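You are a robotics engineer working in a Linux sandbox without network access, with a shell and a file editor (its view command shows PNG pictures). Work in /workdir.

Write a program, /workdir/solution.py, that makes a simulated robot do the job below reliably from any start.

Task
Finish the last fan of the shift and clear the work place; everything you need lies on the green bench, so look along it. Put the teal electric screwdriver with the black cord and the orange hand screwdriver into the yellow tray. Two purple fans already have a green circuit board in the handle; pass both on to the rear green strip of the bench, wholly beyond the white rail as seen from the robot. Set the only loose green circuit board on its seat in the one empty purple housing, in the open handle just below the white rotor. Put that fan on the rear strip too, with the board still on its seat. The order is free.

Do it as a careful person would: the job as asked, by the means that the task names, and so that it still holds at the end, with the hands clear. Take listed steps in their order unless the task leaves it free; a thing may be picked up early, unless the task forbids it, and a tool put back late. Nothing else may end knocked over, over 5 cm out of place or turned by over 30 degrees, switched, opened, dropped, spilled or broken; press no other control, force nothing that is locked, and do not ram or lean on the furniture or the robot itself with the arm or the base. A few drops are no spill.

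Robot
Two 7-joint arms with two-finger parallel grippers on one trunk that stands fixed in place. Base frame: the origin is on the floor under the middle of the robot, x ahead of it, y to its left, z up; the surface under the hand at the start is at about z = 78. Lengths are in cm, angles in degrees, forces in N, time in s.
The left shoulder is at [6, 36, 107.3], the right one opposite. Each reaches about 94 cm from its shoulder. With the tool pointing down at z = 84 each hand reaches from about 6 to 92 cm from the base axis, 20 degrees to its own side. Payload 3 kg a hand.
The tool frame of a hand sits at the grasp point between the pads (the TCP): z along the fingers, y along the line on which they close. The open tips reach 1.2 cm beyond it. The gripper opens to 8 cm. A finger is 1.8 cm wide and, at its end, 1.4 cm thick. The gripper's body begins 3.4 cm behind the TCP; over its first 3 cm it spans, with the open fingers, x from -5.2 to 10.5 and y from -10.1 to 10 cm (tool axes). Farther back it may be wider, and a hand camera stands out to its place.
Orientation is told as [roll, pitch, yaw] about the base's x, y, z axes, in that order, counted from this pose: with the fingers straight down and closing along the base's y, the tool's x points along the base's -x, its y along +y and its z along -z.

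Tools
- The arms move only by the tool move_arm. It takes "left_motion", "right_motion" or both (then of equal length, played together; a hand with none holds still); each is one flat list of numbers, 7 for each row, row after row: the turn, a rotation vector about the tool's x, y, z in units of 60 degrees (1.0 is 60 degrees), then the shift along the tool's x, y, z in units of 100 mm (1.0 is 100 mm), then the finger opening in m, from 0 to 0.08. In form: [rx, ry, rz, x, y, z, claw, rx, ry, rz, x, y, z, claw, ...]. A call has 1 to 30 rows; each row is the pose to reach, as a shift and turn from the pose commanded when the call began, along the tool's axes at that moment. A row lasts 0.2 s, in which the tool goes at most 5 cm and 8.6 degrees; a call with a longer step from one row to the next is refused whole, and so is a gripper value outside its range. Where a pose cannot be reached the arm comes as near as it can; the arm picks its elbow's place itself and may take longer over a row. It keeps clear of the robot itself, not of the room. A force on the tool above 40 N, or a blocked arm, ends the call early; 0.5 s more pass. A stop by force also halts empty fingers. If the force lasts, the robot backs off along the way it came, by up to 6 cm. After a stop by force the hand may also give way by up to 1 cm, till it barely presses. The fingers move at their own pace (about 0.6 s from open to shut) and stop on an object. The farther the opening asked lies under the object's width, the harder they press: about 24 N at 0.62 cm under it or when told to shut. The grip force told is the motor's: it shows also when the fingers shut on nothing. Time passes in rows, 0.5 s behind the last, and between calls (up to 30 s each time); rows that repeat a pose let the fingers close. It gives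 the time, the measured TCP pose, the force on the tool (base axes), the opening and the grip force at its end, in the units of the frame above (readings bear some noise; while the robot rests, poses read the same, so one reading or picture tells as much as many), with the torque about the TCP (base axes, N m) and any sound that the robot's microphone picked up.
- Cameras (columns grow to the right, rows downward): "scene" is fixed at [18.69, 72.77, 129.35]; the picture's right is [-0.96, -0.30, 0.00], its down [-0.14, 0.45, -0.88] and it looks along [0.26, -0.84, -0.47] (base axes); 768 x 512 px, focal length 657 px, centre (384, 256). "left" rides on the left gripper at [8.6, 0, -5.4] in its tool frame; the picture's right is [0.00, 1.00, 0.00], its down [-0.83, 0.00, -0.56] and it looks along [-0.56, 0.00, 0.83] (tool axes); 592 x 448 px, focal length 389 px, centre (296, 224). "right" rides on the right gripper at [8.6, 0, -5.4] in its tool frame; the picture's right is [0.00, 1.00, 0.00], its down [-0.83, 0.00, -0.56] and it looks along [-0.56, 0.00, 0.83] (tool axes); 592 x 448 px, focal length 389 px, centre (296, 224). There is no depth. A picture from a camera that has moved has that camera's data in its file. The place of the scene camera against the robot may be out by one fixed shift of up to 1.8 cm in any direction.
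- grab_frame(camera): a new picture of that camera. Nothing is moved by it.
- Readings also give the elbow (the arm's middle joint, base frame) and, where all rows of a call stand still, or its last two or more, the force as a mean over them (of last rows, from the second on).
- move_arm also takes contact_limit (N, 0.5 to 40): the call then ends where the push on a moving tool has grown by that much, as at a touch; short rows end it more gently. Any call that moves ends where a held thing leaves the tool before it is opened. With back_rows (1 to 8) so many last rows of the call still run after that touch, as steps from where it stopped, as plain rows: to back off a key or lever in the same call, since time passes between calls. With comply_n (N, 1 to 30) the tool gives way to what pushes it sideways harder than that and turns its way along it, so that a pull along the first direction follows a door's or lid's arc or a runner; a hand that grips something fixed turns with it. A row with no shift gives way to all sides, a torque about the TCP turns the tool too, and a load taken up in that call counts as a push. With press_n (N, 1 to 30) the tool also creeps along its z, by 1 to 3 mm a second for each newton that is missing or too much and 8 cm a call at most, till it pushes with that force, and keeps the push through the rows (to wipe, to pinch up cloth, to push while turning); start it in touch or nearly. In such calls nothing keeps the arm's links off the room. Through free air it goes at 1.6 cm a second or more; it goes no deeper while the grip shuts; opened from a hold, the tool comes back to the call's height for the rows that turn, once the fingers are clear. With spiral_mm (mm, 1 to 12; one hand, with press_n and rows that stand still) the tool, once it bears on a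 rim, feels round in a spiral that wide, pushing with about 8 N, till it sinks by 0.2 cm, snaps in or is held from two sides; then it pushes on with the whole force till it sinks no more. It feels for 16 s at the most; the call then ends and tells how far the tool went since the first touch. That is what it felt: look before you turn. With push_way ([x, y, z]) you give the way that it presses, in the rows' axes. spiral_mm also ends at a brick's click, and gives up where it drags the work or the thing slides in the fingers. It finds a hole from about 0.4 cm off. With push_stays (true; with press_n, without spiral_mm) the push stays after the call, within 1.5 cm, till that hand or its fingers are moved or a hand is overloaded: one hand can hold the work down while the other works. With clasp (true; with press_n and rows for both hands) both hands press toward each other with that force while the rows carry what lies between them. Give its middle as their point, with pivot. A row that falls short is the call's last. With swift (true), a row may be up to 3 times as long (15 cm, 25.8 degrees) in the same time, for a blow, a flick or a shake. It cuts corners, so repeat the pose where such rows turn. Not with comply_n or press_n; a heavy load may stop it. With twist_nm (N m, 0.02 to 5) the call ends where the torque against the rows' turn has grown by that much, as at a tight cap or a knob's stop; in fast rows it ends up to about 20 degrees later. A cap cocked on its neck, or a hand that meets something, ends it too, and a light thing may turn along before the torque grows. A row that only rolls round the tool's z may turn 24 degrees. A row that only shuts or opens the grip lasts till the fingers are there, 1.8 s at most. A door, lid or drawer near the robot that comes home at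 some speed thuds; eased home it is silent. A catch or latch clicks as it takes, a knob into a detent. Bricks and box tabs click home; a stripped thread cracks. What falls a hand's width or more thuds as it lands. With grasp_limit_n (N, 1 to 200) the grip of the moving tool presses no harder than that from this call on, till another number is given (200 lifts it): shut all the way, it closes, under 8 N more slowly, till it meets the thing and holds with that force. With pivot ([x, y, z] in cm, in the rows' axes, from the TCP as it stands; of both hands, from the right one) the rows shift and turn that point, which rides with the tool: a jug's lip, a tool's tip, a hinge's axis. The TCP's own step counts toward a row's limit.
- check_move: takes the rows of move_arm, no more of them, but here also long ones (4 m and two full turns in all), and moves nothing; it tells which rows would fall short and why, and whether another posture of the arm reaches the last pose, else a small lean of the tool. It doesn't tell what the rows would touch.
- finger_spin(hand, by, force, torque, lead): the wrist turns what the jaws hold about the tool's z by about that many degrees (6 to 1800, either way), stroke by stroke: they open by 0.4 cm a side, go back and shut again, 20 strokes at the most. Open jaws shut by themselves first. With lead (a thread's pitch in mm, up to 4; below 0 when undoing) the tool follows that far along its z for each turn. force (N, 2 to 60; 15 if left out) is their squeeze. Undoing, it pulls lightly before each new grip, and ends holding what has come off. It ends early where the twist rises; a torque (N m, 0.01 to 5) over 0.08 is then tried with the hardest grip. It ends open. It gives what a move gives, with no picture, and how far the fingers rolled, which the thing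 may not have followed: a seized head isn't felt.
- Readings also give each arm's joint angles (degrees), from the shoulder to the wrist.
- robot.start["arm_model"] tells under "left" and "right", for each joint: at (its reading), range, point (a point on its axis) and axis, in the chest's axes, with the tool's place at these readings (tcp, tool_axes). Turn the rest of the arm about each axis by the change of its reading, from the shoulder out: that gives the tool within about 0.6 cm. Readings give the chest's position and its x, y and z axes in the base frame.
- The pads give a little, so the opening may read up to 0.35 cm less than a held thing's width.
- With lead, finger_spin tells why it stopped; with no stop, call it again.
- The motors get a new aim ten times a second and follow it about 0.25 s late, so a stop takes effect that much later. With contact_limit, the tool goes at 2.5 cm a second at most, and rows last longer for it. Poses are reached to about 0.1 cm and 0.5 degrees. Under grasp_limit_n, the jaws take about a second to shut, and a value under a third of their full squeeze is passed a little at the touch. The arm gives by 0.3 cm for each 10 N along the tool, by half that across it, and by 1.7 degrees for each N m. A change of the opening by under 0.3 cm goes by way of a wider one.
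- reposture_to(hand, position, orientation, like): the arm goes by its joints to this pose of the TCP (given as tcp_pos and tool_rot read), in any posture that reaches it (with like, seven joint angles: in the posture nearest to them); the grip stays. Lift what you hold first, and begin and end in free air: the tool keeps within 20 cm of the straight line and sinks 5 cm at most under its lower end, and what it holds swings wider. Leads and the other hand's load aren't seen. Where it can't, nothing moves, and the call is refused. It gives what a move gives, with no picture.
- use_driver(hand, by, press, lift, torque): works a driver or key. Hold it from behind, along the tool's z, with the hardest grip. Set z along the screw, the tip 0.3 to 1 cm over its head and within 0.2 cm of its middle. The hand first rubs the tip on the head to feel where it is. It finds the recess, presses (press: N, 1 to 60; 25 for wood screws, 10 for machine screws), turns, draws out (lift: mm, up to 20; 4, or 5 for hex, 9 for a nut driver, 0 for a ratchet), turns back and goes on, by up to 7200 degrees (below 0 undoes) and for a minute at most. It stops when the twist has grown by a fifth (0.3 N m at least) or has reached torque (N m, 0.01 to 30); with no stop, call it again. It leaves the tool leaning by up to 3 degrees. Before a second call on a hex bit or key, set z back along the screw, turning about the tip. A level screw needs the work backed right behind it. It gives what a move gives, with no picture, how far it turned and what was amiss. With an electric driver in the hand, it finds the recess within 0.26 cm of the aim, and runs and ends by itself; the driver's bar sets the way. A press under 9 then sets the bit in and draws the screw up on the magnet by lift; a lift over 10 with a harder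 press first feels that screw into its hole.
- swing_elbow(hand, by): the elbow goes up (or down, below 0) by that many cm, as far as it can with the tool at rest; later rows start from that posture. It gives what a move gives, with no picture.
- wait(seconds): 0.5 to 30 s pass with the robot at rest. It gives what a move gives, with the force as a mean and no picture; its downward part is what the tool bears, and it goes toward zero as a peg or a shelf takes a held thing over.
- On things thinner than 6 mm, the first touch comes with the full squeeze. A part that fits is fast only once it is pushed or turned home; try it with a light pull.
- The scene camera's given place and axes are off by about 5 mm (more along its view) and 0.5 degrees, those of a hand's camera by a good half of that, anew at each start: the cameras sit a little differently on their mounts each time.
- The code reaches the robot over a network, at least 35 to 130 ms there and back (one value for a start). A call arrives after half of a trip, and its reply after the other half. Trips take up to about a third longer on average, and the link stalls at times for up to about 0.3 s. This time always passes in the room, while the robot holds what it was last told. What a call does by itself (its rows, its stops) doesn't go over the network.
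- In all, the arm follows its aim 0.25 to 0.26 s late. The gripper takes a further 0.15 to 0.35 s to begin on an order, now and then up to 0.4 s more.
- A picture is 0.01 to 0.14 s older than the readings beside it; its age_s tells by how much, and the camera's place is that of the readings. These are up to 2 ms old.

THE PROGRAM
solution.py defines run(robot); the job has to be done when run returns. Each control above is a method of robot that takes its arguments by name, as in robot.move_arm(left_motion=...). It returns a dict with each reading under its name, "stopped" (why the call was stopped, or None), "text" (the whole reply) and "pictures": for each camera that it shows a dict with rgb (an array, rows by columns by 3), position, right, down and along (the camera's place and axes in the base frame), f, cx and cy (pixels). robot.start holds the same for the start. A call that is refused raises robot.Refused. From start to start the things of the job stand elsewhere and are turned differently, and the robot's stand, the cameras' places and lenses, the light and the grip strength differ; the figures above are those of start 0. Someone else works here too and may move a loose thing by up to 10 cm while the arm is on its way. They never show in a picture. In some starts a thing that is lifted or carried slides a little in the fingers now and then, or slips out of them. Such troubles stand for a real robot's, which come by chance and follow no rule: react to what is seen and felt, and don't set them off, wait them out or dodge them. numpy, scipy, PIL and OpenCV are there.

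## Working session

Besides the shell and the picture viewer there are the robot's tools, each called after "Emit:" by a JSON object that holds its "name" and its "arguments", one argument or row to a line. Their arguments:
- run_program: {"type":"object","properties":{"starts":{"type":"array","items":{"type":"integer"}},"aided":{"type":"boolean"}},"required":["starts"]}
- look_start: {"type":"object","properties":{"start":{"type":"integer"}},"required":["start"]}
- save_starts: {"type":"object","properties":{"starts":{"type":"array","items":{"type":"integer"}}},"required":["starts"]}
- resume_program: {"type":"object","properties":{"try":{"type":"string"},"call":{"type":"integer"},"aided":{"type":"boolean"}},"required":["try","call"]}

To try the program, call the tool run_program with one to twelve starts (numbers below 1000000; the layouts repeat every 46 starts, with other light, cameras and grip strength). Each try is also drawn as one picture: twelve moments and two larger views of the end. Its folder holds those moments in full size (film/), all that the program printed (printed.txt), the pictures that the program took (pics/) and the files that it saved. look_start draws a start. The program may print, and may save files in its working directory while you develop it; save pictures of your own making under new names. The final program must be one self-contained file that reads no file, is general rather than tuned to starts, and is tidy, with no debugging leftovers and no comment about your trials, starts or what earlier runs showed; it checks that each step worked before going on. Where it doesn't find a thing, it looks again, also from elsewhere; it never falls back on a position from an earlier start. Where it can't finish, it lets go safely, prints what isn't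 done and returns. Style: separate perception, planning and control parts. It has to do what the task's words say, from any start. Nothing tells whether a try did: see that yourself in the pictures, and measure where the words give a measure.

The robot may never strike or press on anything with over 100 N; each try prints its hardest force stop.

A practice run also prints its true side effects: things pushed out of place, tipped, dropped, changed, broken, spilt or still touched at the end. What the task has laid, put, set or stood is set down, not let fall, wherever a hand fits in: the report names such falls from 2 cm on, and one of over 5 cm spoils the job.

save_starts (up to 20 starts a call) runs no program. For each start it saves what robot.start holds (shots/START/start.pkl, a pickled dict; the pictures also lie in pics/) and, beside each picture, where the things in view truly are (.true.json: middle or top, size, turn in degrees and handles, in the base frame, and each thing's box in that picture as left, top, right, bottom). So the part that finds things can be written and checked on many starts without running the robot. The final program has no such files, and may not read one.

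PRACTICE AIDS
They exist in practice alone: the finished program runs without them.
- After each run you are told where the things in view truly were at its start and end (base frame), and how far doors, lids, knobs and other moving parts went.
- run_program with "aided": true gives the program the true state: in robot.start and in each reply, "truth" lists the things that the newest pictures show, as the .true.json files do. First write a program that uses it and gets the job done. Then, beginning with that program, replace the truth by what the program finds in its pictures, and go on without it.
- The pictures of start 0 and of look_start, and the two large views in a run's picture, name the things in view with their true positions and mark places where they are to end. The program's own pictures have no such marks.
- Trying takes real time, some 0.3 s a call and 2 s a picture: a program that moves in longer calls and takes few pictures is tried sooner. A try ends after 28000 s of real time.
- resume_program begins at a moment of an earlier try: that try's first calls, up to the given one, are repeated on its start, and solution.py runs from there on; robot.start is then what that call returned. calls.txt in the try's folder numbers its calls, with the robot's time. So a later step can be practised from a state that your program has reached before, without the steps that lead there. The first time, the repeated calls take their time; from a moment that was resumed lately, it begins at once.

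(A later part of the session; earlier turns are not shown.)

```bash
cd /workdir && cat dev_log.py dw.py sh.py fin.py t52.py t54.py; ls; ls runs | tail -50; ls shots | head -80
```

```text
import pickle as _pk, time as _time, traceback as _tb
_LOG=open('log.txt','w'); _T0=_time.time(); _N=[0]; _TR={}
def log(*a): print('%4.0f'%(_time.time()-_T0),*a,file=_LOG,flush=True)
def fmt(p):
    if isinstance(p,Pose): return '(%.2f %.2f %.2f|%.1f %.1f %.1f)'%(*p.pos,p.yaw,p.pitch,p.roll)
    if isinstance(p,Fit): return 'fit%.2f'%p.support+fmt(p.pose)
    if isinstance(p,Thing): return p.model.name+(fmt(p.pose) if p.pose else '?')
    if isinstance(p,Grip): return 'g'+fmt(p.pose)
    if isinstance(p,Transfer): return f'{p.side} {fmt(p.grip)} -> {fmt(p.goal)}'
    if isinstance(p,View): return 'v%s'%getattr(p,'n','')
    if isinstance(p,(list,tuple)): return '['+' '.join(fmt(q) for q in p[:3])+(f' ..{len(p)}]' if len(p)>3 else ']')
    if isinstance(p,float): return '%.2f'%p
    if isinstance(p,(Arm,Job,Bench,Planner)): return getattr(p,'side','')
    if isinstance(p,Model): return p.name
    if isinstance(p,np.ndarray): return ''
    if callable(p): return ''
    return str(p)
def _trace(owner,name,before=False):
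    f=getattr(owner,name) if owner else globals()[name]
    def g(*a,**k):
        t=' '.join(fmt(x) for x in a)
        if before: log('>',name,t)
        try: r=f(*a,**k)
        except Exception as e:
            log(' !',name,type(e).__name__,str(e)[:150]); raise
        if not before: log('  ',name,t,'=>',fmt(r))
        return r
    setattr(owner,name,g) if owner else globals().__setitem__(name,g)
_pic=Arm.picture
def _picture(arm):
    grab=arm.robot.grab_frame; got=[]
    class R:
        def grab_frame(s,**k): got.append(grab(**k)); return got[0]
    rob=arm.robot; arm.robot=R()
    try: v=_pic(arm)
    finally: arm.robot=rob
    p=got[0]['pictures'][arm.side]; _N[0]+=1; v.n=_N[0]
    d={k:np.array(p[k]) for k in ['position','right','down','along','f','cx','cy']}
    d.update(jpg=cv2.imencode('.png',np.asarray(p['rgb']))[1],truth=got[0].get('truth'),side=arm.side,width=arm.width,tool=v.tool.values.tolist(),mount=arm.mount.copy())
    _pk.dump(d,open('v%d.pkl'%_N[0],'wb'))
    return v
Arm.picture=_picture
_rel=Arm.release
def _release(arm,*a):
    log('   release at',fmt(arm.tool),'w',arm.width,'F',arm.force.__round__(1)); _rel(arm,*a)
Arm.release=_release
_car=Arm.carry
def _carry(arm,path):
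    log('   carry n',len(path),'z %.1f..%.1f'%(min(p.pos[2] for p in path),max(p.pos[2] for p in path)),'mid',path[len(path)//2].pos.round().tolist(),'w',arm.width); _car(arm,path)
Arm.carry=_carry
_si=Thing.still_in
def _still(th,v):
    f=fit_outline(th.model.edges,[v],th.pose); log('   still',fmt(v),'%.2f'%f.support,fmt(th.pose.inverse()@f.pose)); return _si(th,v)
Thing.still_in=_still
_cf=Bench.fit_near
def _confirm(b,th,v,g):
    r=_cf(b,th,v,g); log('   confirm',fmt(v),th.model.name,fmt(r),'moved %.1f'%(distance(g,r.pose) if r else -1)); return r
Bench.fit_near=_confirm
_uw=Arm.unwind
def _unwind(arm,g):
    log('   unwind',arm.side,fmt(g),arm.joints.round().astype(int).tolist())
    try: _uw(arm,g)
    except Trouble as e: log('   unwind failed',str(e)[:200]); raise
Arm.unwind=_unwind
_rec=Job.recover
def _recover(job,t):
    log('   TROUBLE',type(t).__name__,str(t)[:140],fmt(job.busy.tool),job.busy.joints.round().astype(int).tolist()); _rec(job,t)
Job.recover=_recover
_seated=is_seated
def is_seated(b,**k):
    r=_seated(b,**k); log('   seated',r,fmt(SEAT.inverse()@b)); return r
_sg=Job.sight
def _sight(job):
    f0=job.bench.open_fan.pose
    r=_sg(job); log('   sight v%d'%_N[0],'corner',fmt(r[1]@pose(1.61,-1.42,-0.1)),'hold',fmt(job.hold),'fan',fmt(f0.inverse()@job.bench.open_fan.pose),'F %.1f'%job.busy.force); return r
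Job.sight=_sight
_br=Job.bring
def _bring(job,th,t):
    b=job.bench; _pk.dump(dict(poses=[None if t.pose is None else t.pose.values for t in (*b.large,b.board)],rail=b.rail.values,top=b.top,free=b.free_space,open=b.fans.index(b.open_fan),start={k:v for k,v in job.busy.robot.start.items() if k in ('arm_model','chest position','chest axes')}),open('b%d.pkl'%_N[0],'wb'))
    return _br(job,th,t)
Job.bring=_bring
for _n in ('pursue','bring','seat_board'): _trace(Job,_n,True)
for _n in ('emptiness','lead_crosses','fit_leaning_driver','fit_leaning_fan','board_on_fan','fit_tilted_board','mount_from_fan'): _trace(None,_n)
_run=run
def run(robot):
    try: _run(robot)
    except Exception: log(_tb.format_exc()); raise
    log('end')
_ord=Arm.order
def _order(arm,control,**k):
    s=_ord(arm,control,**k)
    if s or arm.force>8: log('   STOP',arm.side,fmt(arm.tool),'F %.0f'%arm.force,s[:110])
    return s
Arm.order=_order
from dv import *
S=build(*ALL)
globals().update({k:v for k,v in S.__dict__.items() if not k.startswith('__')})
def lv(f):
    d=ld(f); return S.View(d,S.pose(*d['tool']),d['width'],d['mount'].copy())
def lb(f):
    d=ld(f); B=Bench()
    for t,v in zip((*B.large,B.board),d['poses']): t.pose=None if v is None else pose(*v)
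    B.rail=pose(*d['rail']); B.top=d['top']; B.free_space=d['free']; B.open_fan=B.fans[d['open']]
    return B,Planner({k:Kinematics(d['start'],k) for k in ('right','left')},B)
from dv import *
import sys
# sh.py cols scale crop(x0,x1,y0,y1|-) files...
cols=int(sys.argv[1]); sc=float(sys.argv[2]); c=[0,592,0,448] if sys.argv[3]=='-' else list(map(int,sys.argv[3].split(',')))
ims=[]
for f in sys.argv[4:]:
    im=ld(f)['rgb'] if f.endswith('pkl') else cv2.imread(f)[:,:,::-1]
    im=np.ascontiguousarray(im[c[2]:c[3],c[0]:c[1]]); cv2.putText(im,f.split('_start')[-1][:-4],(3,14),0,.5,(255,255,0),1); ims.append(im)
sheet('v/a.png',ims,cols,sc)
# fin.py RUN starts... : last board-on-fan view and last tray view of each start
import sys,re,subprocess
run=sys.argv[1]; fs=[]
for s in sys.argv[2:]:
    d=f'runs/{run}_start{s}'; L=open(d+'/log.txt').read()
    b=re.findall(r'fit_tilted_board \[v(\d+) v(\d+) v(\d+)',L)[-1]; t=re.findall(r'confirm v(\d+) yellow',L)[-1]
    fs+=[f'{d}/v{b[0]}.pkl',f'{d}/v{t}.pkl']
    print(s,re.findall(r'seated \w+ \(.*\)',L)[-1],len(re.findall('TROUBLE',L)))
subprocess.run(['python','sh.py','4','0.6','-']+fs)
from dw import *
B,P=lb('runs/040_start20/b52.pkl')
f=B.open_fan
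print(B.screw_box.pose.values)
for gs in FAN.grips:
  for g in gs:
    t=f.pose@g.pose
    print(g.opening,g.pose.values.round(1),lift_needed(hand_underside(g.opening),t,B.obstacles(f),.3,.3),[round(P.reaches[s].slack(t,t.at_height(90)),1) for s in P.reaches])
print(len(P.rear_spots(f)))
from dw import *
import glob,re,sys
from multiprocessing import Pool
def variants():
    P=FAN.patches
    un=[replace(p,layer='unpale') if p.layer=='bench' else p for p in P]
    busy=[hoop('busy',HEAD,2.4,4.3,12,1.5),area('busy',(-1.8,1.8),(-2.4,1.0),3.3,0.9,1.0)]
    return {'old':FAN,'busy':replace(FAN,patches=P+busy),'un+busy':replace(FAN,patches=un+busy)}
def one(d):
    vs=[lv(f'{d}/v{n}.pkl') for n in range(1,7)]
    for v in vs: v.layers['unpale']=1-v.layers['pale']
    out=[]
    for n,m in variants().items():
        m=replace(m,pass_mark=0.0)
        ps=search(m,vs,lambda s:(s[:,0]>15)&(s[:,0]<100)&(abs(s[:,1])<90),6)
        sc=[agreement(m,vs,p.values[None])[0] for p in ps]
        out.append(' '.join('%.2f'%s+('(%.0f,%.0f)'%tuple(p.pos[:2]) if k in(2,3) else '') for k,(s,p) in enumerate(zip(sc,ps)) if k<4))
    return d[5:].replace('_start','/')+' | '+' | '.join(out)
if __name__=='__main__':
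    ds=['runs/040_start%d'%s for s in (25,20,21,24,31)]+['runs/038_start%d'%s for s in (104,105,55)]+['runs/039_start%d'%s for s in (148,149)]
    for r in Pool(2).imap(one,ds): print(r)
body.py
cal.pkl
cal0r.npy
cal2.pkl
cal3.pkl
crop.py
dev_collect.py
dev_drop.py
dev_exp1.py
dev_lib.py
dev_log.py
dev_seat.py
dev_way.py
dev_x.py
dv.py
dw.py
e1.py
e2.py
ed.py
fin.py
geo.py
k1.py
leads.pkl
lg.sh
lib0.py
mk.sh
mont.py
o1.txt
o2.txt
pics
runs
sg.py
sh.py
shots
solution.py
src
src_old
src_v23
src_v25
src_v34
src_v35
src_v39
start0
summ.py
t1.py
t10.py
t11.py
t12.py
t13.py
t14.py
t15.py
t16.py
t17.py
t18.py
t19.py
t2.py
t20.py
t21.py
t22.py
t23.py
t24.py
t25.py
t26.py
t27.py
t28.py
t29.py
t3.py
t30.py
t31.py
t32.py
t33.py
t34.py
t35.py
t36.py
t37.py
t38.py
t39.py
t4.py
t40.py
t41.py
t42.py
t43.py
t44.py
t45.py
t46.py
t47.py
t48.py
t5.py
t50.py
t51.py
t52.py
t53.py
t54.py
t55.py
t56.py
t57.py
t58.py
t59.py
t6.py
t60.py
t61.py
t62.py
t63.py
t7.py
t8.py
t9.py
v
035_start7
036_start46
036_start50
036_start51
036_start58
036_start59
036_start61
036_start62
036_start63
036_start64
036_start65
037_start104
037_start105
037_start15
037_start16
037_start17
037_start18
037_start19
037_start9
038_start104
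038_start105
038_start15
038_start16
038_start17
038_start55
039_start138
039_start139
039_start140
039_start141
039_start142
039_start143
039_start144
039_start145
039_start146
039_start148
039_start149
039_start152
040_start20
040_start21
040_start22
040_start23
040_start24
040_start25
040_start26
040_start27
040_start28
040_start29
040_start30
040_start31
041_start25
0
1
10
11
12
13
14
15
16
17
18
19
2
3
4
5
6
7
8
9
```

```bash
cd /workdir && ls -la t5[5-9].py t6*.py; for f in t55.py t56.py t57.py t58.py t59.py t60.py t61.py t62.py t63.py; do echo "--- $f"; cat $f; done; ls runs/041_start25 runs/040_start25 | head -80; cat dv.py
```

```text
-rw-r--r-- 1 agent agent  574 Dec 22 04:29 t55.py
-rw-r--r-- 1 agent agent 1139 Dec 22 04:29 t56.py
-rw-r--r-- 1 agent agent  426 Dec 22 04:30 t57.py
-rw-r--r-- 1 agent agent 1017 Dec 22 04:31 t58.py
-rw-r--r-- 1 agent agent 1532 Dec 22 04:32 t59.py
-rw-r--r-- 1 agent agent  435 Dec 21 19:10 t6.py
-rw-r--r-- 1 agent agent  986 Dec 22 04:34 t60.py
-rw-r--r-- 1 agent agent  425 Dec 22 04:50 t61.py
-rw-r--r-- 1 agent agent  819 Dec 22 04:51 t62.py
-rw-r--r-- 1 agent agent 1270 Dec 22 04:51 t63.py
--- t55.py
from dw import *
import sys,glob
def rep(d,ns,F):
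    for n in ns:
        v=lv(f'runs/{d}/v{n}.pkl')
        f=fit_outline(FAN_SHELL,[v],F,LEVEL); g=fit_outline(BOARD.edges,[v],f.pose@SEAT,LEVEL)
        dd=ld(f'runs/{d}/v{n}.pkl')
        print(d,n,'%.2f'%f.support,(F.inverse()@f.pose).values.round(2),'board %.2f'%g.support,(SEAT.inverse()@f.pose.inverse()@g.pose).values.round(2),np.round(dd['tool'],1))
rep('035_start0',(41,42,43),pose(35.65,-0.56,78,43.5))
rep('035_start0',(45,46,47),pose(35.61,-0.62,78,42.9))
rep('035_start0',(57,58,59),pose(35.96,-0.45,78,47.7))
--- t56.py
from dw import *
import sys,glob,copy
def anchored(v,F,fr=LEVEL):
    f=fit_outline(FAN_SHELL,[v],F,fr); T=F@f.pose.inverse(); w=copy.copy(v)
    w.told_position=T.world(v.told_position); w.told_axes=T.rot@v.told_axes
    return w
for d in sys.argv[1:]:
    L=open(f'{d}/log.txt').read().split('\n')
    for i,l in enumerate(L):
        m=re.search(r'fit_tilted_board \[(v\d+) (v\d+) (v\d+)\] \((.*?)\|(.*?)\)',l)
        if not m or 'seated' not in L[i+1]: continue
        b=pose(*map(float,(m[4]+' '+m[5]).split()))
        if b.pos[2]<80: continue
        k=[x for x in L[:i] if 'board_on_fan' in x][-1]
        mm=re.search(r'(v\d+) fan\((.*?)\|(.*?)\)',k); F=pose(*map(float,(mm[2]+' '+mm[3]).split()))
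        vs=[lv(f'{d}/{m[j]}.pkl') for j in (1,2,3)]
        ff=fit_outline(FAN_SHELL,vs,F,LEVEL); F=ff.pose
        out=[]
        for ws in (vs,[anchored(v,F) for v in vs],[anchored(v,F,FREE) for v in vs]):
            f=fit_tilted_board(ws,b); r=SEAT.inverse()@F.inverse()@f.pose
            out.append('%.2f (%5.2f %5.2f %5.2f|%4.1f %4.1f %4.1f)'%(f.support,*r.values))
        print('%-12s'%d[5:],m[1],*out,L[i+1].split()[2])
--- t57.py
from dw import *
for d,ns in (('035_start0',range(11,62)),):
    for n in ns:
        try: dd=ld(f'runs/{d}/v{n}.pkl')
        except: continue
        v=lv(f'runs/{d}/v{n}.pkl')
        A=np.array([[0,1,0],[-0.8269,0,-0.5624],[-0.5624,0,0.8269]]).T
        r=Rotation.from_matrix((v.tool.tool_axes@A).T@v.told_axes).as_rotvec(degrees=True)
        print(n,dd['position'],(dd['position']-v.told_position).round(3),r.round(2))
--- t58.py
from dw import *
import sys,glob,copy,os
for d in sys.argv[1:]:
    off={}
    for f in glob.glob(f'{d}/v*.pkl'):
        dd=ld(f); t=pose(*dd['tool']); A=np.array([dd[k] for k in ('right','down','along')]).T
        off.setdefault(dd['side'],[]).append((dd['position']-(t.pos+t.tool_axes@CAMERA_OFFSET)))
    print(d,{k:(np.median(v,0).round(3).tolist(),np.std(v,0).round(3).tolist()) for k,v in off.items()})
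    def fresh(f):
        dd=ld(f); v=lv(f); v.told_position=dd['position']-np.median(off[dd['side']],0); return v
    L=open(f'{d}/log.txt').read().split('\n')
    for i,l in enumerate(L):
        m=re.search(r'fit_tilted_board \[(v\d+) (v\d+) (v\d+)\] \((.*?)\|(.*?)\)',l)
        if not m: continue
        b=pose(*map(float,(m[4]+' '+m[5]).split()))
        out=[]
        for g in (lv,fresh):
            vs=[g(f'{d}/{m[j]}.pkl') for j in (1,2,3)]
            f=fit_tilted_board(vs,b); out.append('%.2f (%5.2f %5.2f %5.2f|%4.1f %4.1f %4.1f)'%(f.support,*f.pose.values))
        print('   ',m[1],*out)
--- t59.py
from dw import *
import sys,glob,copy,os
tot=[]
for d in sys.argv[1:]:
    off={}
    for f in glob.glob(f'{d}/v*.pkl'):
        dd=ld(f); t=pose(*dd['tool'])
        off.setdefault(dd['side'],[]).append((dd['position']-(t.pos+t.tool_axes@CAMERA_OFFSET)))
    def mk(n,w,mount=None):
        f=f'{d}/v{n}.pkl'; dd=ld(f); v=lv(f); v.side=dd['side']
        v.told_position=v.told_position*(1-w)+w*(dd['position']-np.median(off[dd['side']],0))
        if mount is not None: v.mount=mount
        return v
    L=open(f'{d}/log.txt').read().split('\n'); M={}
    for i,l in enumerate(L):
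        m=re.search(r'mount_from_fan \[v(\d+) .*?\] \((.*?)\|(.*?)\)',l)
        if m:
            n=int(m[1]); F=pose(*map(float,(m[2]+' '+m[3]).split())); row=[]
            for w in (0,.5,1):
                mount=mk(n,w).mount.copy(); vs=[mk(k,w,mount) for k in range(n,n+4)]
                row.append(mount_from_fan(vs,F).support); M[vs[0].side,w]=mount
            print(d,'cal',np.round(row,2)); tot.append(row)
        m=re.search(r'fit_tilted_board \[v(\d+) v(\d+) v(\d+)\] \((.*?)\|(.*?)\)',l)
        if not m: continue
        b=pose(*map(float,(m[4]+' '+m[5]).split())); sides={ld(f'{d}/v{m[j]}.pkl')['side'] for j in (1,2,3)}
        if len(sides)>1 or (list(sides)[0],0) not in M: continue
        s=sides.pop(); fs=[fit_tilted_board([mk(m[j],w,M[s,w]) for j in (1,2,3)],b) for w in (0,.5,1)]
        print('   ',m[1],*['%.2f z%.2f'%(f.support,f.pose.pos[2]) for f in fs]); tot.append([f.support for f in fs])
print(np.mean(tot,0))
--- t60.py
from dw import *
import sys
for d in sys.argv[1:]:
    L=open(f'{d}/log.txt').read().split('\n'); F=None
    for i,l in enumerate(L):
        m=re.search(r'(?:board_on_fan v\d+ fan|mount_from_fan.*=> fit[\d.]+)\((.*?)\|(.*?)\)',l)
        if m: F=pose(*map(float,(m[1]+' '+m[2]).split()))
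        m=re.search(r'sight v(\d+) corner \((.*?)\) hold \((.*?)\|(.*?)\) fan \((.*?)\|(.*?)\)',l)
        if not m: continue
        H=pose(*map(float,(m[3]+' '+m[4]).split())); F=F@pose(*map(float,(m[5]+' '+m[6]).split()))
        if 'seated' not in L[i+1]: continue
        v=lv(f'{d}/v{m[1]}.pkl'); B=v.tool@H.inverse(); out=[]
        for st,fr in ((F,LEVEL),(F,FREE),(F.at_height(78.),FLAT)):
            f=snap_outline(FAN_ASLANT,[v],[st],0.4,fr); r=SEAT.inverse()@f.pose.inverse()@B
            out.append('%.2f z%.2f p%4.1f r%4.1f (%5.2f %5.2f %5.2f|%4.1f %4.1f %4.1f) '%(f.support,f.pose.pos[2]-78,f.pose.pitch,f.pose.roll,*r.values))
        print(d[8:].replace('_start',''),m[1],*out)
--- t61.py
from dw import *
import glob
B,P=lb(glob.glob('runs/036_start63/b*.pkl')[0])
print(P.seating_sides(), P.holds(B.board,SOCKET_GRIPS[:1],3.0),P.holds(B.board,BOARD.grips[0]))
for f in B.fans:
    if f is not B.open_fan:
        t=P.delivery(f,P.rear_spots(f)); print(t and (t.side,t.goal.values.round(1))); f.pose=t.goal
print(P.seating_sides())
th,t=P.seating_aid(); print(th.model.name,t and (t.side,t.goal.values.round(1)))
--- t62.py
from dw import *
import sys
def run(d,ns):
    L=open(f'runs/{d}/log.txt').read().split('\n'); H={}
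    for l in L:
        m=re.search(r'sight v(\d+) corner \((.*?)\) hold \((.*?)\|(.*?)\)',l)
        if m: H[int(m[1])]=pose(*map(float,(m[3]+' '+m[4]).split()))
    good=None
    for n in ns:
        v=lv(f'runs/{d}/v{n}.pkl'); prev=H[max(k for k in H if k<n)]; first=H[min(H)]
        out=[]
        for h in (prev,first):
            e=v.tool@h.inverse()
            for f in (fit_outline(HELD_BOARD,[v],e,FREE,(0.15,0.1,0.07,0.05)),snap_outline(HELD_BOARD,[v],[e],0.2,FREE)):
                r=f.pose.inverse()@v.tool; out.append('%.2f (%.2f %.2f %.2f|%.0f %.1f %.1f)'%(f.support,*r.values))
        print(d,n,*out)
run('036_start62',range(37,45)); run('036_start59',range(34,37)); run('036_start51',range(39,43))
--- t63.py
from dw import *
import sys
def masked(v):
    v=copy(v); v.clear=v.clear&~ndimage.binary_dilation(v.layers['red']>0.3,iterations=2); return v
def new(view,hold):
    e=view.tool@hold.inverse(); best=fit_outline(HELD_BOARD,[view],e,FREE,(0.15,0.1,0.07,0.05))
    for pitch,radius,handicap in ((0.0,0.2,0.02),(10.0,0.5,.1),(-10.0,0.5,.1),(22.0,0.5,.1),(-22.0,0.5,.1)):
        if best.support>0.78: break
        f=snap_outline(HELD_BOARD,[view],[e@pose(0,0,0,pitch=pitch)],radius,FREE)
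        if f.support>best.support+handicap: best=f
    return best
T=[]
for d in sys.argv[1:]:
    L=open(f'{d}/log.txt').read().split('\n'); h=[None,None]; rows=[]
    for l in L:
        if '> seat_board' in l: h=[SOCKET_GRIPS[0].pose]*2; first=True
        m=re.search(r'sight v(\d+) corner',l)
        if not m: continue
        v=lv(f'{d}/v{m[1]}.pkl'); r=[]
        for k,w in enumerate((v,masked(v))):
            f=new(w,h[k]); g=f.pose.inverse()@v.tool; r+=[f.support,0 if first else distance(g,h[k]),0 if first else turn_between(g,h[k])]; h[k]=g
        first=False; rows.append(r)
        if max(r[1],r[4])>0.14 or min(r[0],r[3])<0.66: print('  ',m[1],np.round(r,2))
    if rows: print(d,np.mean(rows,0).round(3)); T+=rows
print(np.mean(T,0).round(3),np.min(T,0).round(2))
runs/040_start25:
calls.txt
film
film.png
log.txt
pics
printed.txt
solution.py
v1.pkl
v10.pkl
v11.pkl
v12.pkl
v13.pkl
v14.pkl
v15.pkl
v16.pkl
v17.pkl
v18.pkl
v19.pkl
v2.pkl
v20.pkl
v21.pkl
v22.pkl
v23.pkl
v24.pkl
v25.pkl
v26.pkl
v27.pkl
v28.pkl
v29.pkl
v3.pkl
v30.pkl
v31.pkl
v32.pkl
v33.pkl
v34.pkl
v35.pkl
v36.pkl
v37.pkl
v38.pkl
v39.pkl
v4.pkl
v40.pkl
v41.pkl
v42.pkl
v43.pkl
v44.pkl
v45.pkl
v46.pkl
v47.pkl
v48.pkl
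v49.pkl
v5.pkl
v50.pkl
v51.pkl
v52.pkl
v53.pkl
v54.pkl
v55.pkl
v56.pkl
v57.pkl
v58.pkl
v59.pkl
v6.pkl
v60.pkl
v61.pkl
v62.pkl
v63.pkl
v64.pkl
v65.pkl
v66.pkl
v67.pkl
v68.pkl
v69.pkl
v7.pkl
v70.pkl
v8.pkl
v9.pkl

runs/041_start25:
import pickle, glob, numpy as np, cv2, re
def runs(lo=11,hi=21): return [d for d in sorted(glob.glob('runs/*')) if lo<=int(d[5:8])<=hi]
def ld(f):
    d=pickle.load(open(f,'rb'))
    if isinstance(d,dict) and 'jpg' in d: d['rgb']=cv2.imdecode(d['jpg'],1)
    return d
ALL=('a_head','b_models','c0_view','c1_fit','c2_search','c3_bench','d_plan','d2_plan','e_control','f_job')
def sheet(out,ims,cols,sc=1):
    ims=[i if i.ndim==3 else np.dstack([i]*3) for i in ims]
    ims=[cv2.resize(np.ascontiguousarray(i[:,:,::-1]).astype(np.uint8),None,fx=sc,fy=sc,interpolation=cv2.INTER_AREA if sc<1 else cv2.INTER_CUBIC) for i in ims]
    h=max(i.shape[0] for i in ims); w=max(i.shape[1] for i in ims)
    ims=[cv2.copyMakeBorder(i,0,h-i.shape[0]+2,0,w-i.shape[1]+2,cv2.BORDER_CONSTANT) for i in ims]
    while len(ims)%cols: ims.append(ims[0]*0)
    cv2.imwrite(out,np.vstack([np.hstack(ims[k:k+cols]) for k in range(0,len(ims),cols)]))
import os
def build(*parts):
    g={'__name__':'dvm'}; import sys,types
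    m=types.ModuleType('dvm'); sys.modules['dvm']=m
    exec(''.join(open(f'src/{p}.py').read() for p in parts),m.__dict__); return m
def T(d,name):
    for o in d['truth'] or []:
        if o['name']==name: return o
def rectify(v,F,z,x0,x1,y0,y1,res):
    X,Y=np.meshgrid(np.arange(x0,x1,res)+res/2,np.arange(y1,y0,-res)-res/2)
    uv=v.project(F.world(np.dstack([X,Y,X*0+z]))).astype(np.float32)
    return cv2.remap(v.rgb,uv[...,0],uv[...,1],cv2.INTER_CUBIC)
def grid(im,x0,x1,y0,y1,res,g=0.5,a=.25):
    im=np.ascontiguousarray(im.astype(np.uint8)); ov=im.copy()
    for t in np.arange(np.ceil(x0/g)*g,x1,g):
        u=int(round((t-x0)/res-.5)); cv2.line(ov,(u,0),(u,im.shape[0]),(255,255,0),1); cv2.putText(im,'%g'%t,(u+2,12),0,.4,(255,255,0),1)
    for t in np.arange(np.ceil(y0/g)*g,y1,g):
        v=int(round((y1-t)/res-.5)); cv2.line(ov,(0,v),(im.shape[1],v),(255,255,0),1); cv2.putText(im,'%g'%t,(2,v-2),0,.4,(255,255,0),1)
    return cv2.addWeighted(im,1-a,ov,a,0)
def overlay(S,v,edges,P,box,sc,col=(255,0,255)):
    x0,x1,y0,y1=box
    im=cv2.resize(v.rgb[y0:y1,x0:x1],None,fx=sc,fy=sc,interpolation=cv2.INTER_CUBIC)
    for e in edges:
        for u in v.project(P.world(e.points)): cv2.circle(im,(int((u[0]+.5-x0)*sc),int((u[1]+.5-y0)*sc)),1,col,-1)
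    return im
def view(S,d,m=None): return S.View(d,S.pose(*d['tool']),d['width'],np.zeros(6) if m is None else m)
def tool(S,d): return S.pose(*d['tool'])
```

```bash
cd /workdir && cat runs/040_start25/log.txt | cut -c1-200 | head -70; ls runs/*.png 2>/dev/null | tail -5; ls runs/040_start25/film
```

```text
   0 > pursue  survey of the bench, and with it the whole job 
  72    confirm v7 fan fit0.98(56.93 -27.89 78.80|83.9 0.0 0.0) moved 0.9
  72    emptiness v7 (56.93 -27.89 78.80|83.9 0.0 0.0) => -0.21
  75    confirm v8 fan fit0.98(56.91 -18.61 78.80|86.9 0.0 0.0) moved 0.9
  75    emptiness v8 (56.91 -18.61 78.80|86.9 0.0 0.0) => 0.00
  83    STOP left (54.30 63.97 89.91|1.2 33.7 1.3) F 12 
  97    fit_leaning_fan [v9] (51.60 69.00 78.00|-2.5 0.0 0.0) => fit0.27(52.40 70.58 79.68|-0.2 -1.6 6.4)
 109    fit_leaning_fan [v9] (52.30 69.63 78.00|0.0 0.0 0.0) => fit0.27(52.52 70.58 77.83|-0.1 -3.6 -0.9)
 109    confirm v9 fan fit0.25(52.30 69.63 78.80|0.0 0.0 0.0) moved 5.0
 147    fit_leaning_fan [v11] (61.69 70.50 78.00|7.0 0.0 0.0) => fit0.13(60.26 70.25 78.32|3.4 6.2 4.3)
 159    fit_leaning_fan [v11] (61.38 70.29 78.00|1.4 0.0 0.0) => fit0.14(61.23 70.89 79.36|-0.2 -1.9 -6.3)
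 159    confirm v11 fan fit0.10(61.38 70.29 78.00|1.4 0.0 0.0) moved 1.4
 181    STOP left (62.77 69.43 89.97|-22.4 34.1 -1.8) F 6 stopped in row 4 (left hand): the force on the tool passed its limit at 40 N (the readings are from after the 
 181    TROUBLE Touched stopped in row 4 (left hand): the force on the tool passed its limit at 40 N (the readings are from after the stop); the commanded pose is n (62.77 69.43 89.97|-22.4 34.1 -1.8)
 181    release at (62.77 69.43 89.97|-22.4 34.1 -1.8) w 8.0 F 5.6
 223    confirm v18 fan fit0.96(56.88 -27.88 78.80|83.9 0.0 0.0) moved 0.1
 223    emptiness v18 (56.88 -27.88 78.80|83.9 0.0 0.0) => -0.10
 226    confirm v19 fan fit0.96(56.92 -18.62 78.80|86.9 0.0 0.0) moved 0.0
 227    emptiness v19 (56.92 -18.62 78.80|86.9 0.0 0.0) => -0.04
 234    STOP left (54.40 63.87 90.04|1.0 33.3 1.8) F 14 
 247    fit_leaning_fan [v20] (51.60 58.80 78.00|0.0 0.0 0.0) => fit0.22(52.11 59.30 79.39|0.0 4.6 -0.5)
 262    fit_leaning_fan [v20] (52.41 58.79 78.00|0.1 0.0 0.0) => fit0.22(52.09 59.31 79.42|0.0 5.0 -0.5)
 262    confirm v20 fan fit0.13(52.41 58.79 78.00|0.1 0.0 0.0) moved 6.6
 286    STOP left (57.01 80.64 92.96|-1.4 34.1 -0.8) F 4 stopped in row 9 (left hand): the force on the tool passed its limit at 40 N (the readings are from after the 
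 286    TROUBLE Touched stopped in row 9 (left hand): the force on the tool passed its limit at 40 N (the readings are from after the stop); the commanded pose is n (57.01 80.64 92.96|-1.4 34.1 -0.8) 
 286    release at (57.01 80.64 92.96|-1.4 34.1 -0.8) w 8.02 F 3.6
 326    confirm v28 fan fit0.98(56.89 -27.88 78.80|83.9 0.0 0.0) moved 0.0
 326    emptiness v28 (56.89 -27.88 78.80|83.9 0.0 0.0) => -0.06
 329    confirm v29 fan fit0.96(56.91 -18.63 78.80|86.9 0.0 0.0) moved 0.0
 329    emptiness v29 (56.91 -18.63 78.80|86.9 0.0 0.0) => -0.07
 337    STOP left (54.36 64.01 90.10|0.8 34.2 0.8) F 1 stopped in row 10 (left hand): the force on the tool passed its limit at 40 N (the readings are from after the
 337    TROUBLE Touched stopped in row 10 (left hand): the force on the tool passed its limit at 40 N (the readings are from after the stop); the commanded pose is  (54.36 64.01 90.10|0.8 34.2 0.8) [-
 337    release at (54.36 64.01 90.10|0.8 34.2 0.8) w 8.02 F 1.0
 379    confirm v36 fan fit0.96(56.90 -27.89 78.80|83.9 0.0 0.0) moved 0.0
 379    emptiness v36 (56.90 -27.89 78.80|83.9 0.0 0.0) => -0.11
 383    confirm v37 fan fit0.96(56.90 -18.63 78.80|86.9 0.0 0.0) moved 0.0
 383    emptiness v37 (56.90 -18.63 78.80|86.9 0.0 0.0) => -0.10
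 405    fit_leaning_fan [v38] (51.40 67.80 78.00|0.0 0.0 0.0) => fit0.26(52.86 67.74 77.86|-0.7 -8.8 3.8)
 415    fit_leaning_fan [v38] (51.43 67.48 78.00|0.9 0.0 0.0) => fit0.27(53.10 67.87 78.94|-2.7 -12.9 11.5)
 415    confirm v38 fan fit0.26(52.86 67.74 77.86|-0.7 -8.8 3.8) moved 3.6
 454    fit_leaning_fan [v40] (61.30 71.70 78.00|7.0 0.0 0.0) => fit0.15(59.85 71.60 79.02|4.0 8.0 9.7)
 465    fit_leaning_fan [v40] (61.11 71.39 78.00|1.1 0.0 0.0) => fit0.16(60.11 71.21 78.29|-1.7 5.6 -10.7)
 465    confirm v40 fan fit0.11(61.11 71.39 78.00|1.1 0.0 0.0) moved 0.9
 487    STOP left (62.64 69.04 90.04|-29.1 34.0 -1.2) F 4 stopped in row 4 (left hand): the force on the tool passed its limit at 40 N (the readings are from after the 
 487    TROUBLE Touched stopped in row 4 (left hand): the force on the tool passed its limit at 40 N (the readings are from after the stop); the commanded pose is n (62.64 69.04 90.04|-29.1 34.0 -1.2)
 487    release at (62.64 69.04 90.04|-29.1 34.0 -1.2) w 8.01 F 4.3
 520    unwind right (62.00 -25.00 112.00|0.0 0.0 0.0) [-89, -19, 92, 108, 20, 72, -3]
 536    confirm v47 fan fit0.97(56.90 -27.86 78.80|83.9 0.0 0.0) moved 0.0
 536    emptiness v47 (56.90 -27.86 78.80|83.9 0.0 0.0) => -0.04
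 540    confirm v48 fan fit0.97(56.92 -18.62 78.80|86.9 0.0 0.0) moved 0.0
 540    emptiness v48 (56.92 -18.62 78.80|86.9 0.0 0.0) => -0.03
 548    STOP left (54.42 63.98 90.03|1.4 33.7 1.2) F 15 
 561    fit_leaning_fan [v49] (51.50 68.00 78.00|1.2 0.0 0.0) => fit0.25(51.96 69.07 77.35|2.1 5.7 23.7)
 572    fit_leaning_fan [v49] (52.36 67.83 78.00|-0.1 0.0 0.0) => fit0.23(53.00 67.90 78.73|-2.1 -10.5 10.7)
 572    confirm v49 fan fit0.22(52.36 67.83 78.80|-0.1 0.0 0.0) moved 3.4
 605    fit_leaning_fan [v51] (57.23 68.12 78.00|-120.7 0.0 0.0) => fit0.05(59.13 68.72 78.90|-118.2 5.7 7.9)
 616    fit_leaning_fan [v51] (58.47 68.33 78.00|-111.5 0.0 0.0) => fit0.07(59.09 69.56 77.77|-108.0 15.4 -3.3)
 616    confirm v51 fan fit0.03(58.47 68.33 78.00|-111.5 0.0 0.0) moved 3.9
 641    STOP left (63.08 68.23 90.30|-38.7 32.9 3.5) F 2 stopped in row 5 (left hand): the force on the tool passed its limit at 53 N (the readings are from after the 
 641    TROUBLE Touched stopped in row 5 (left hand): the force on the tool passed its limit at 53 N (the readings are from after the stop); the commanded pose is n (63.08 68.23 90.30|-38.7 32.9 3.5) 
 641    release at (63.08 68.23 90.30|-38.7 32.9 3.5) w 8.01 F 1.5
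 656    unwind left (40.00 13.00 116.00|0.0 20.0 0.0) [10, -18, 17, 122, 13, 94, 23]
 693    confirm v58 fan fit0.95(56.88 -27.88 78.80|83.9 0.0 0.0) moved 0.0
 693    emptiness v58 (56.88 -27.88 78.80|83.9 0.0 0.0) => -0.15
 697    confirm v59 fan fit0.98(56.89 -18.61 78.80|86.9 0.0 0.0) moved 0.0
 697    emptiness v59 (56.89 -18.61 78.80|86.9 0.0 0.0) => -0.04
 706    STOP left (54.61 63.93 90.47|0.4 34.4 0.6) F 1 stopped in row 10 (left hand): the force on the tool passed its limit at 40 N (the readings are from after the
 706    TROUBLE Touched stopped in row 10 (left hand): the force on the tool passed its limit at 40 N (the readings are from after the stop); the commanded pose is  (54.61 63.93 90.47|0.4 34.4 0.6) [-
 706    release at (54.61 63.93 90.47|0.4 34.4 0.6) w 8.01 F 0.9
 747    confirm v66 fan fit0.98(56.90 -27.87 78.80|83.9 0.0 0.0) moved 0.0
00_0s.png
01_17s.png
02_44s.png
03_106s.png
04_127s.png
05_171s.png
06_192s.png
07_229s.png
08_304s.png
09_382s.png
10_451s.png
11_517s.png
```

View /workdir/runs/040_start25/film.png

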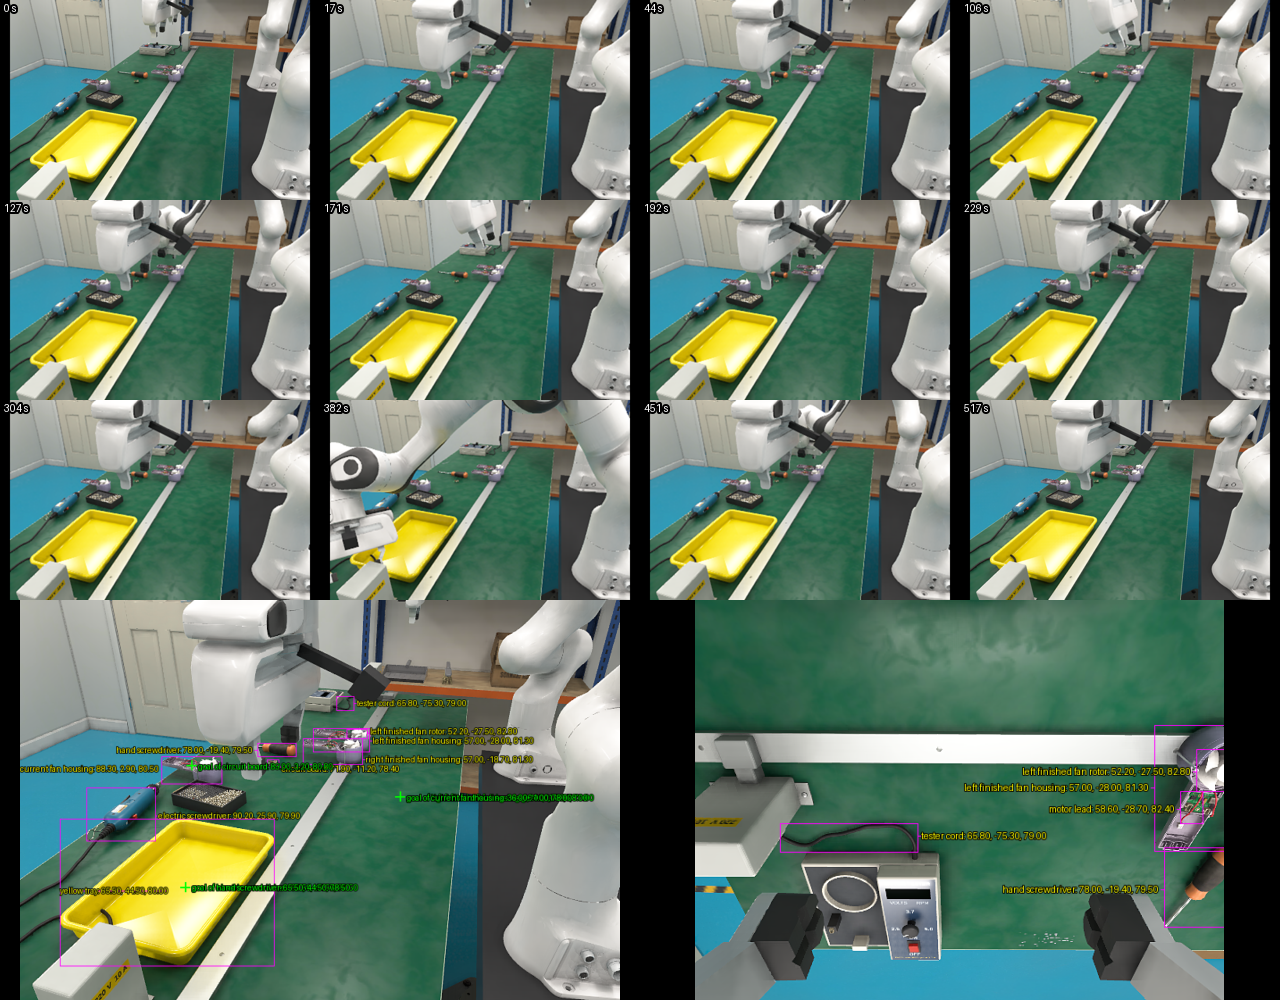

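```bash
cd /workdir && python sh.py 3 0.8 - runs/040_start25/v{1,2,3,4,5,6}.pkl
```

```text
(no output)
```

View /workdir/v/a.png

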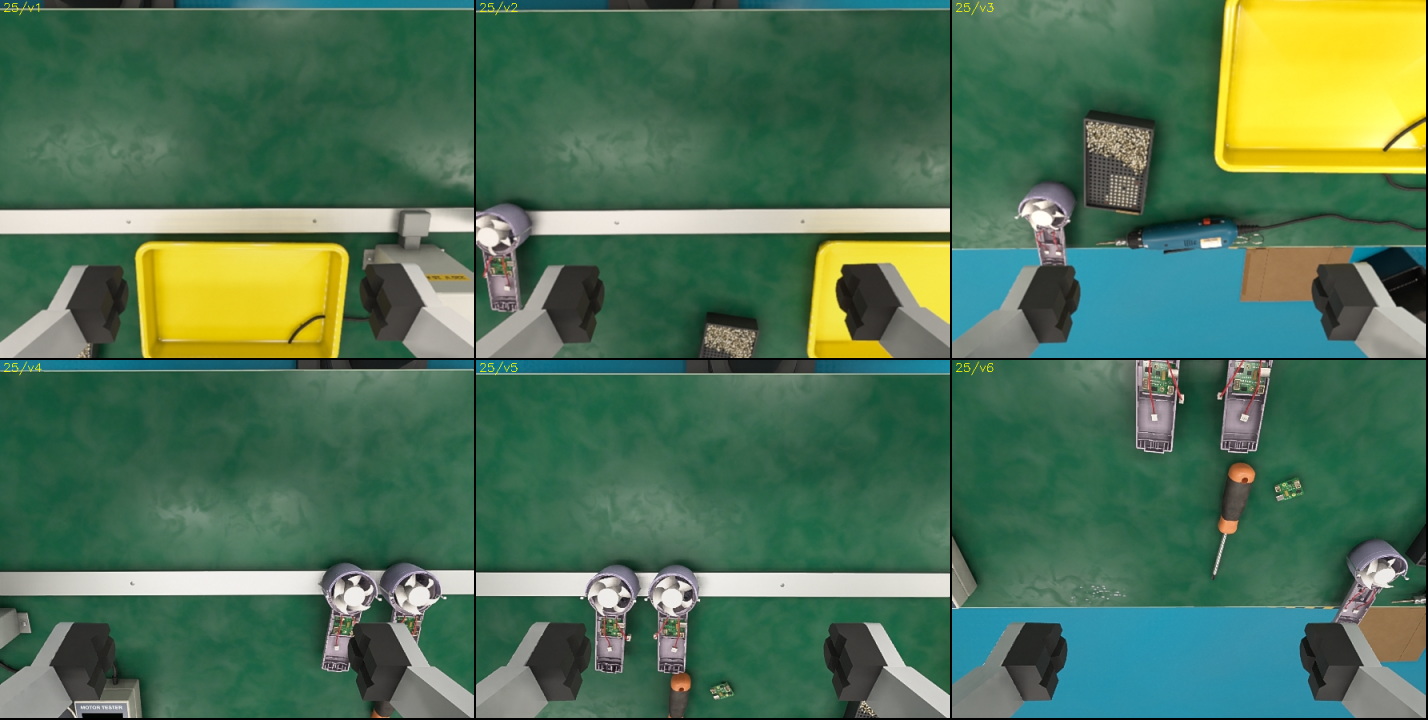

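```bash
cd /workdir && grep -n -A45 "seat_board" runs/040_start20/log.txt | cut -c1-190 | head -75; echo; grep -n "TROUBLE\|seat_board\|bring" runs/040_start21/log.txt | cut -c1-200 | head -20
```

```text
39: 433 > seat_board  right False
40- 437    still v29 0.95 (0.02 -0.01 0.00|0.1 0.0 -0.0)
41- 456    carry n 16 z 81.1..85.5 mid [41.0, 15.0, 81.0] w 0.94
42- 495    sight v30 corner (0.18 -1.88 5.44|1.0 29.8 8.9) hold (-1.25 -0.57 1.54|178.8 6.1 0.2) fan (0.03 -0.03 -0.01|0.2 -0.0 0.0) F 0.9
43- 506    sight v31 corner (0.11 -2.01 3.82|0.1 29.7 8.0) hold (-1.24 -0.58 1.55|178.7 6.4 -0.0) fan (-0.04 0.03 0.01|0.4 -0.0 0.0) F 0.4
44- 542    sight v32 corner (0.36 -2.21 3.17|-6.7 19.3 7.6) hold (-1.28 -0.59 1.49|178.5 5.9 -0.6) fan (1.04 0.02 0.04|7.2 -0.0 0.0) F 0.9
45- 559    sight v33 corner (0.25 -2.20 3.04|-7.7 19.6 9.2) hold (-1.25 -0.57 1.55|178.7 5.9 -0.1) fan (0.93 0.16 -0.03|7.6 -0.0 0.0) F 1.4
46- 576    sight v34 corner (0.41 -2.23 3.13|-7.0 19.6 7.7) hold (-1.25 -0.58 1.52|178.7 5.9 0.0) fan (0.88 0.15 0.01|7.1 -0.0 0.0) F 0.5
47- 576    lead_crosses v34  => False
48- 609    sight v35 corner (0.30 -2.19 3.04|-5.2 20.0 7.4) hold (-1.26 -0.58 1.54|178.5 5.8 -0.3) fan (1.02 0.10 0.03|5.5 -0.0 0.0) F 0.4
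49- 629    sight v36 corner (1.41 -2.14 3.08|-1.5 19.8 8.8) hold (-1.28 -0.57 1.49|179.5 5.5 0.5) fan (0.09 0.02 0.00|0.8 -0.0 0.0) F 1.2
50- 629    lead_crosses v36  => False
51- 679    sight v37 corner (1.65 -2.11 3.34|1.1 17.2 8.5) hold (-1.25 -0.56 1.48|179.4 3.0 1.0) fan (0.01 0.16 -0.01|-1.2 -0.0 0.0) F 0.6
52- 679    lead_crosses v37  => True
53- 772    sight v38 corner (2.08 -2.54 3.80|1.1 -5.6 0.9) hold (-1.29 -0.54 1.47|179.7 2.3 1.7) fan (-0.10 0.45 0.02|-1.3 -0.0 0.0) F 1.2
54- 796    sight v39 corner (1.91 -2.39 3.84|0.4 -5.2 -0.5) hold (-1.27 -0.54 1.48|179.8 2.5 1.7) fan (-0.05 0.24 0.02|-0.5 -0.0 0.0) F 0.4
55- 816    sight v40 corner (1.89 -2.28 3.61|-1.3 -0.9 -0.1) hold (-1.27 -0.55 1.46|-179.8 1.8 1.6) fan (-0.01 0.15 -0.05|0.9 -0.0 0.0) F 0.8
56- 834    sight v41 corner (1.84 -2.22 3.61|0.3 -0.0 -0.4) hold (-1.27 -0.56 1.46|-179.9 1.7 1.4) fan (-0.05 0.06 0.02|-0.5 -0.0 0.0) F 0.5
57- 849    sight v42 corner (1.82 -2.27 3.63|1.0 0.1 -0.7) hold (-1.25 -0.56 1.47|179.9 1.8 1.1) fan (0.01 0.16 0.00|-0.5 -0.0 0.0) F 0.5
58- 863    sight v43 corner (1.90 -2.21 3.56|0.5 0.3 -0.1) hold (-1.26 -0.56 1.46|179.9 1.9 1.2) fan (-0.05 0.04 -0.00|-0.5 -0.0 0.0) F 0.7
59- 877    sight v44 corner (1.67 -2.15 3.56|-0.1 0.4 -1.0) hold (-1.17 -0.57 1.55|179.4 2.5 0.2) fan (-0.03 0.07 0.01|0.5 -0.0 0.0) F 0.9
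60- 895    sight v45 corner (1.56 -2.53 3.65|-2.5 -0.8 0.9) hold (-1.26 -0.56 1.46|179.8 1.6 1.1) fan (0.26 0.27 -0.01|2.1 -0.0 0.0) F 0.5
61- 943    sight v46 corner (1.83 -2.24 3.16|-0.4 4.2 7.5) hold (-1.21 -0.56 1.49|179.9 1.8 1.1) fan (-0.09 0.21 -0.09|0.5 -0.0 0.0) F 1.3
62- 997    sight v47 corner (1.85 -2.23 3.27|0.5 2.4 -0.8) hold (-1.19 -0.55 1.53|179.8 1.3 1.0) fan (0.04 0.10 0.00|-0.7 -0.0 0.0) F 0.7
63- 997    seated False (0.07 -0.06 0.25|0.5 2.4 -0.8)
64-1016    sight v48 corner (1.82 -2.26 3.23|-0.2 2.1 -0.7) hold (-1.14 -0.55 1.55|-179.9 0.7 1.2) fan (-0.01 0.18 0.00|-0.6 -0.0 0.0) F 1.2
65-1016    seated True (0.05 -0.07 0.20|-0.2 2.1 -0.7)
66-1016    seated True (0.05 -0.07 0.20|-0.2 2.1 -0.7)
67-1016    release at (42.87 -0.04 82.76|119.1 -0.8 1.1) w 0.94 F 1.2
68-1040    confirm v49 fan fit0.94(44.58 -0.18 78.00|-64.0 0.0 0.0) moved 0.1
69-1041    board_on_fan v49 fan(44.58 -0.18 78.00|-64.0 0.0 0.0) => (43.91 -0.62 81.12|-63.6 0.8 -0.9)
70-1056    fit_tilted_board [v49 v50 v51] (43.91 -0.62 81.12|-63.6 0.8 -0.9) => fit0.89(43.92 -0.61 81.22|-63.6 0.9 0.3)
71-1056    seated True (-0.06 -0.02 0.04|0.4 0.9 0.3)
72-1056 > pursue  last fan onto the rear strip 
73-1061    confirm v52 fan fit0.92(44.56 -0.18 78.00|-64.0 0.0 0.0) moved 0.0
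74-1062 > bring  fan(44.56 -0.18 78.00|-64.0 0.0 0.0) None
75-1062  ! bring Impasse no hand has a way to move the fan
76-1062 > pursue  hand screwdriver into the tray 
77-1070    confirm v53 yellow tray fit0.50(57.85 -34.58 78.00|-1.8 0.0 0.0) moved 0.8
78-1079    confirm v54 hand screwdriver fit0.72(50.60 33.25 78.00|92.2 0.0 0.0) moved 0.2
79-1079 > bring  hand screwdriver(50.60 33.25 78.00|92.2 0.0 0.0) right g(-4.30 0.00 1.90|0.0 -0.0 0.0) -> (63.13 -32.05 78.30|-76.4 -0.0 0.0)
80-1085    still v55 0.65 (0.22 -0.01 0.00|-0.7 -0.0 0.0)
81-1105    carry n 44 z 82.1..84.5 mid [68.0, 2.0, 82.0] w 3.26
82-1176    release at (62.24 -27.91 80.52|-76.8 0.2 0.1) w 3.24 F 1.2
83-1191    confirm v56 yellow tray fit0.50(57.88 -34.49 78.00|-2.0 0.0 0.0) moved 0.1
84-1195    confirm v57 hand screwdriver fit0.39(63.33 -32.04 78.00|-80.3 0.0 0.0) moved 0.4

11: 167 > bring  fan(68.11 38.05 78.80|-96.1 0.0 0.0) left g(0.00 -4.60 3.00|-90.0 -0.0 0.0) -> (86.18 38.07 78.00|-89.7 -0.0 0.0)
19: 253 > bring  fan(68.13 28.69 78.80|-93.1 0.0 0.0) left g(0.00 -4.60 3.00|-90.0 -0.0 0.0) -> (86.25 26.07 78.00|-89.7 -0.0 0.0)
28: 351 > bring  fan(43.51 13.39 78.00|160.5 0.0 0.0) right g(0.00 -4.60 3.00|-90.0 -0.0 0.0) -> (40.51 16.39 78.00|160.5 -0.0 0.0)
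39: 486 > seat_board  right False
43: 523  ! seat_board Slipped the held thing left the fingers
44: 523    TROUBLE Slipped the held thing left the fingers (51.02 18.14 81.88|-20.3 5.9 0.1) [73, 52, -30, 85, 36, 55, 50]
49: 538 > bring  fan(40.40 16.45 78.00|159.9 0.0 0.0) right g(0.00 -4.60 3.00|-90.0 -0.0 0.0) -> (40.40 10.45 78.00|159.9 -0.0 0.0)
53: 579  ! bring Slipped the held thing left the fingers
54: 579    TROUBLE Slipped the held thing left the fingers (41.83 14.87 83.40|70.0 -0.2 -0.1) [75, 34, -21, 111, 19, 38, -27]
59: 604 > bring  fan(40.53 12.18 78.00|160.4 0.0 0.0) right g(0.00 -4.60 3.00|-90.0 -0.0 0.0) -> (37.53 24.18 78.00|160.4 -0.0 0.0)
68: 686    TROUBLE Trouble the views of the board do not agree (52.00 18.95 84.74|29.9 -0.8 -0.3) [73, 49, -29, 85, 27, 52, 6]
76: 725 > seat_board  right False
78: 757  ! seat_board Trouble the circuit board cannot be carried there
79: 757    TROUBLE Trouble the circuit board cannot be carried there (58.84 21.97 81.14|33.1 -2.9 -3.0) [65, 67, -30, 58, 28, 60, 5]
88: 803 > seat_board  right False
90: 827  ! seat_board Trouble the circuit board cannot be carried there
91: 827    TROUBLE Trouble the circuit board cannot be carried there (58.99 21.85 81.01|33.1 -3.0 -3.1) [66, 67, -31, 58, 29, 60, 5]
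99: 857 > bring  hand screwdriver(47.46 32.92 78.00|-32.3 0.0 0.0) left g(-1.50 0.00 1.90|0.0 -0.0 0.0) -> (50.46 23.92 78.00|-62.3 -0.0 0.0)
105: 934 > bring  hand screwdriver(50.42 24.06 78.00|-62.2 0.0 0.0) right g(-4.30 0.00 1.90|180.0 -0.0 0.0) -> (60.44 -29.32 78.30|-56.1 -0.0 0.0)
114:1084 > bring  electric screwdriver(34.77 -16.01 78.00|96.9 0.0 0.0) right g(-0.75 0.00 1.90|0.0 -0.0 0.0) -> (55.81 -35.95 78.30|134.8 -0.0 0.0)
```

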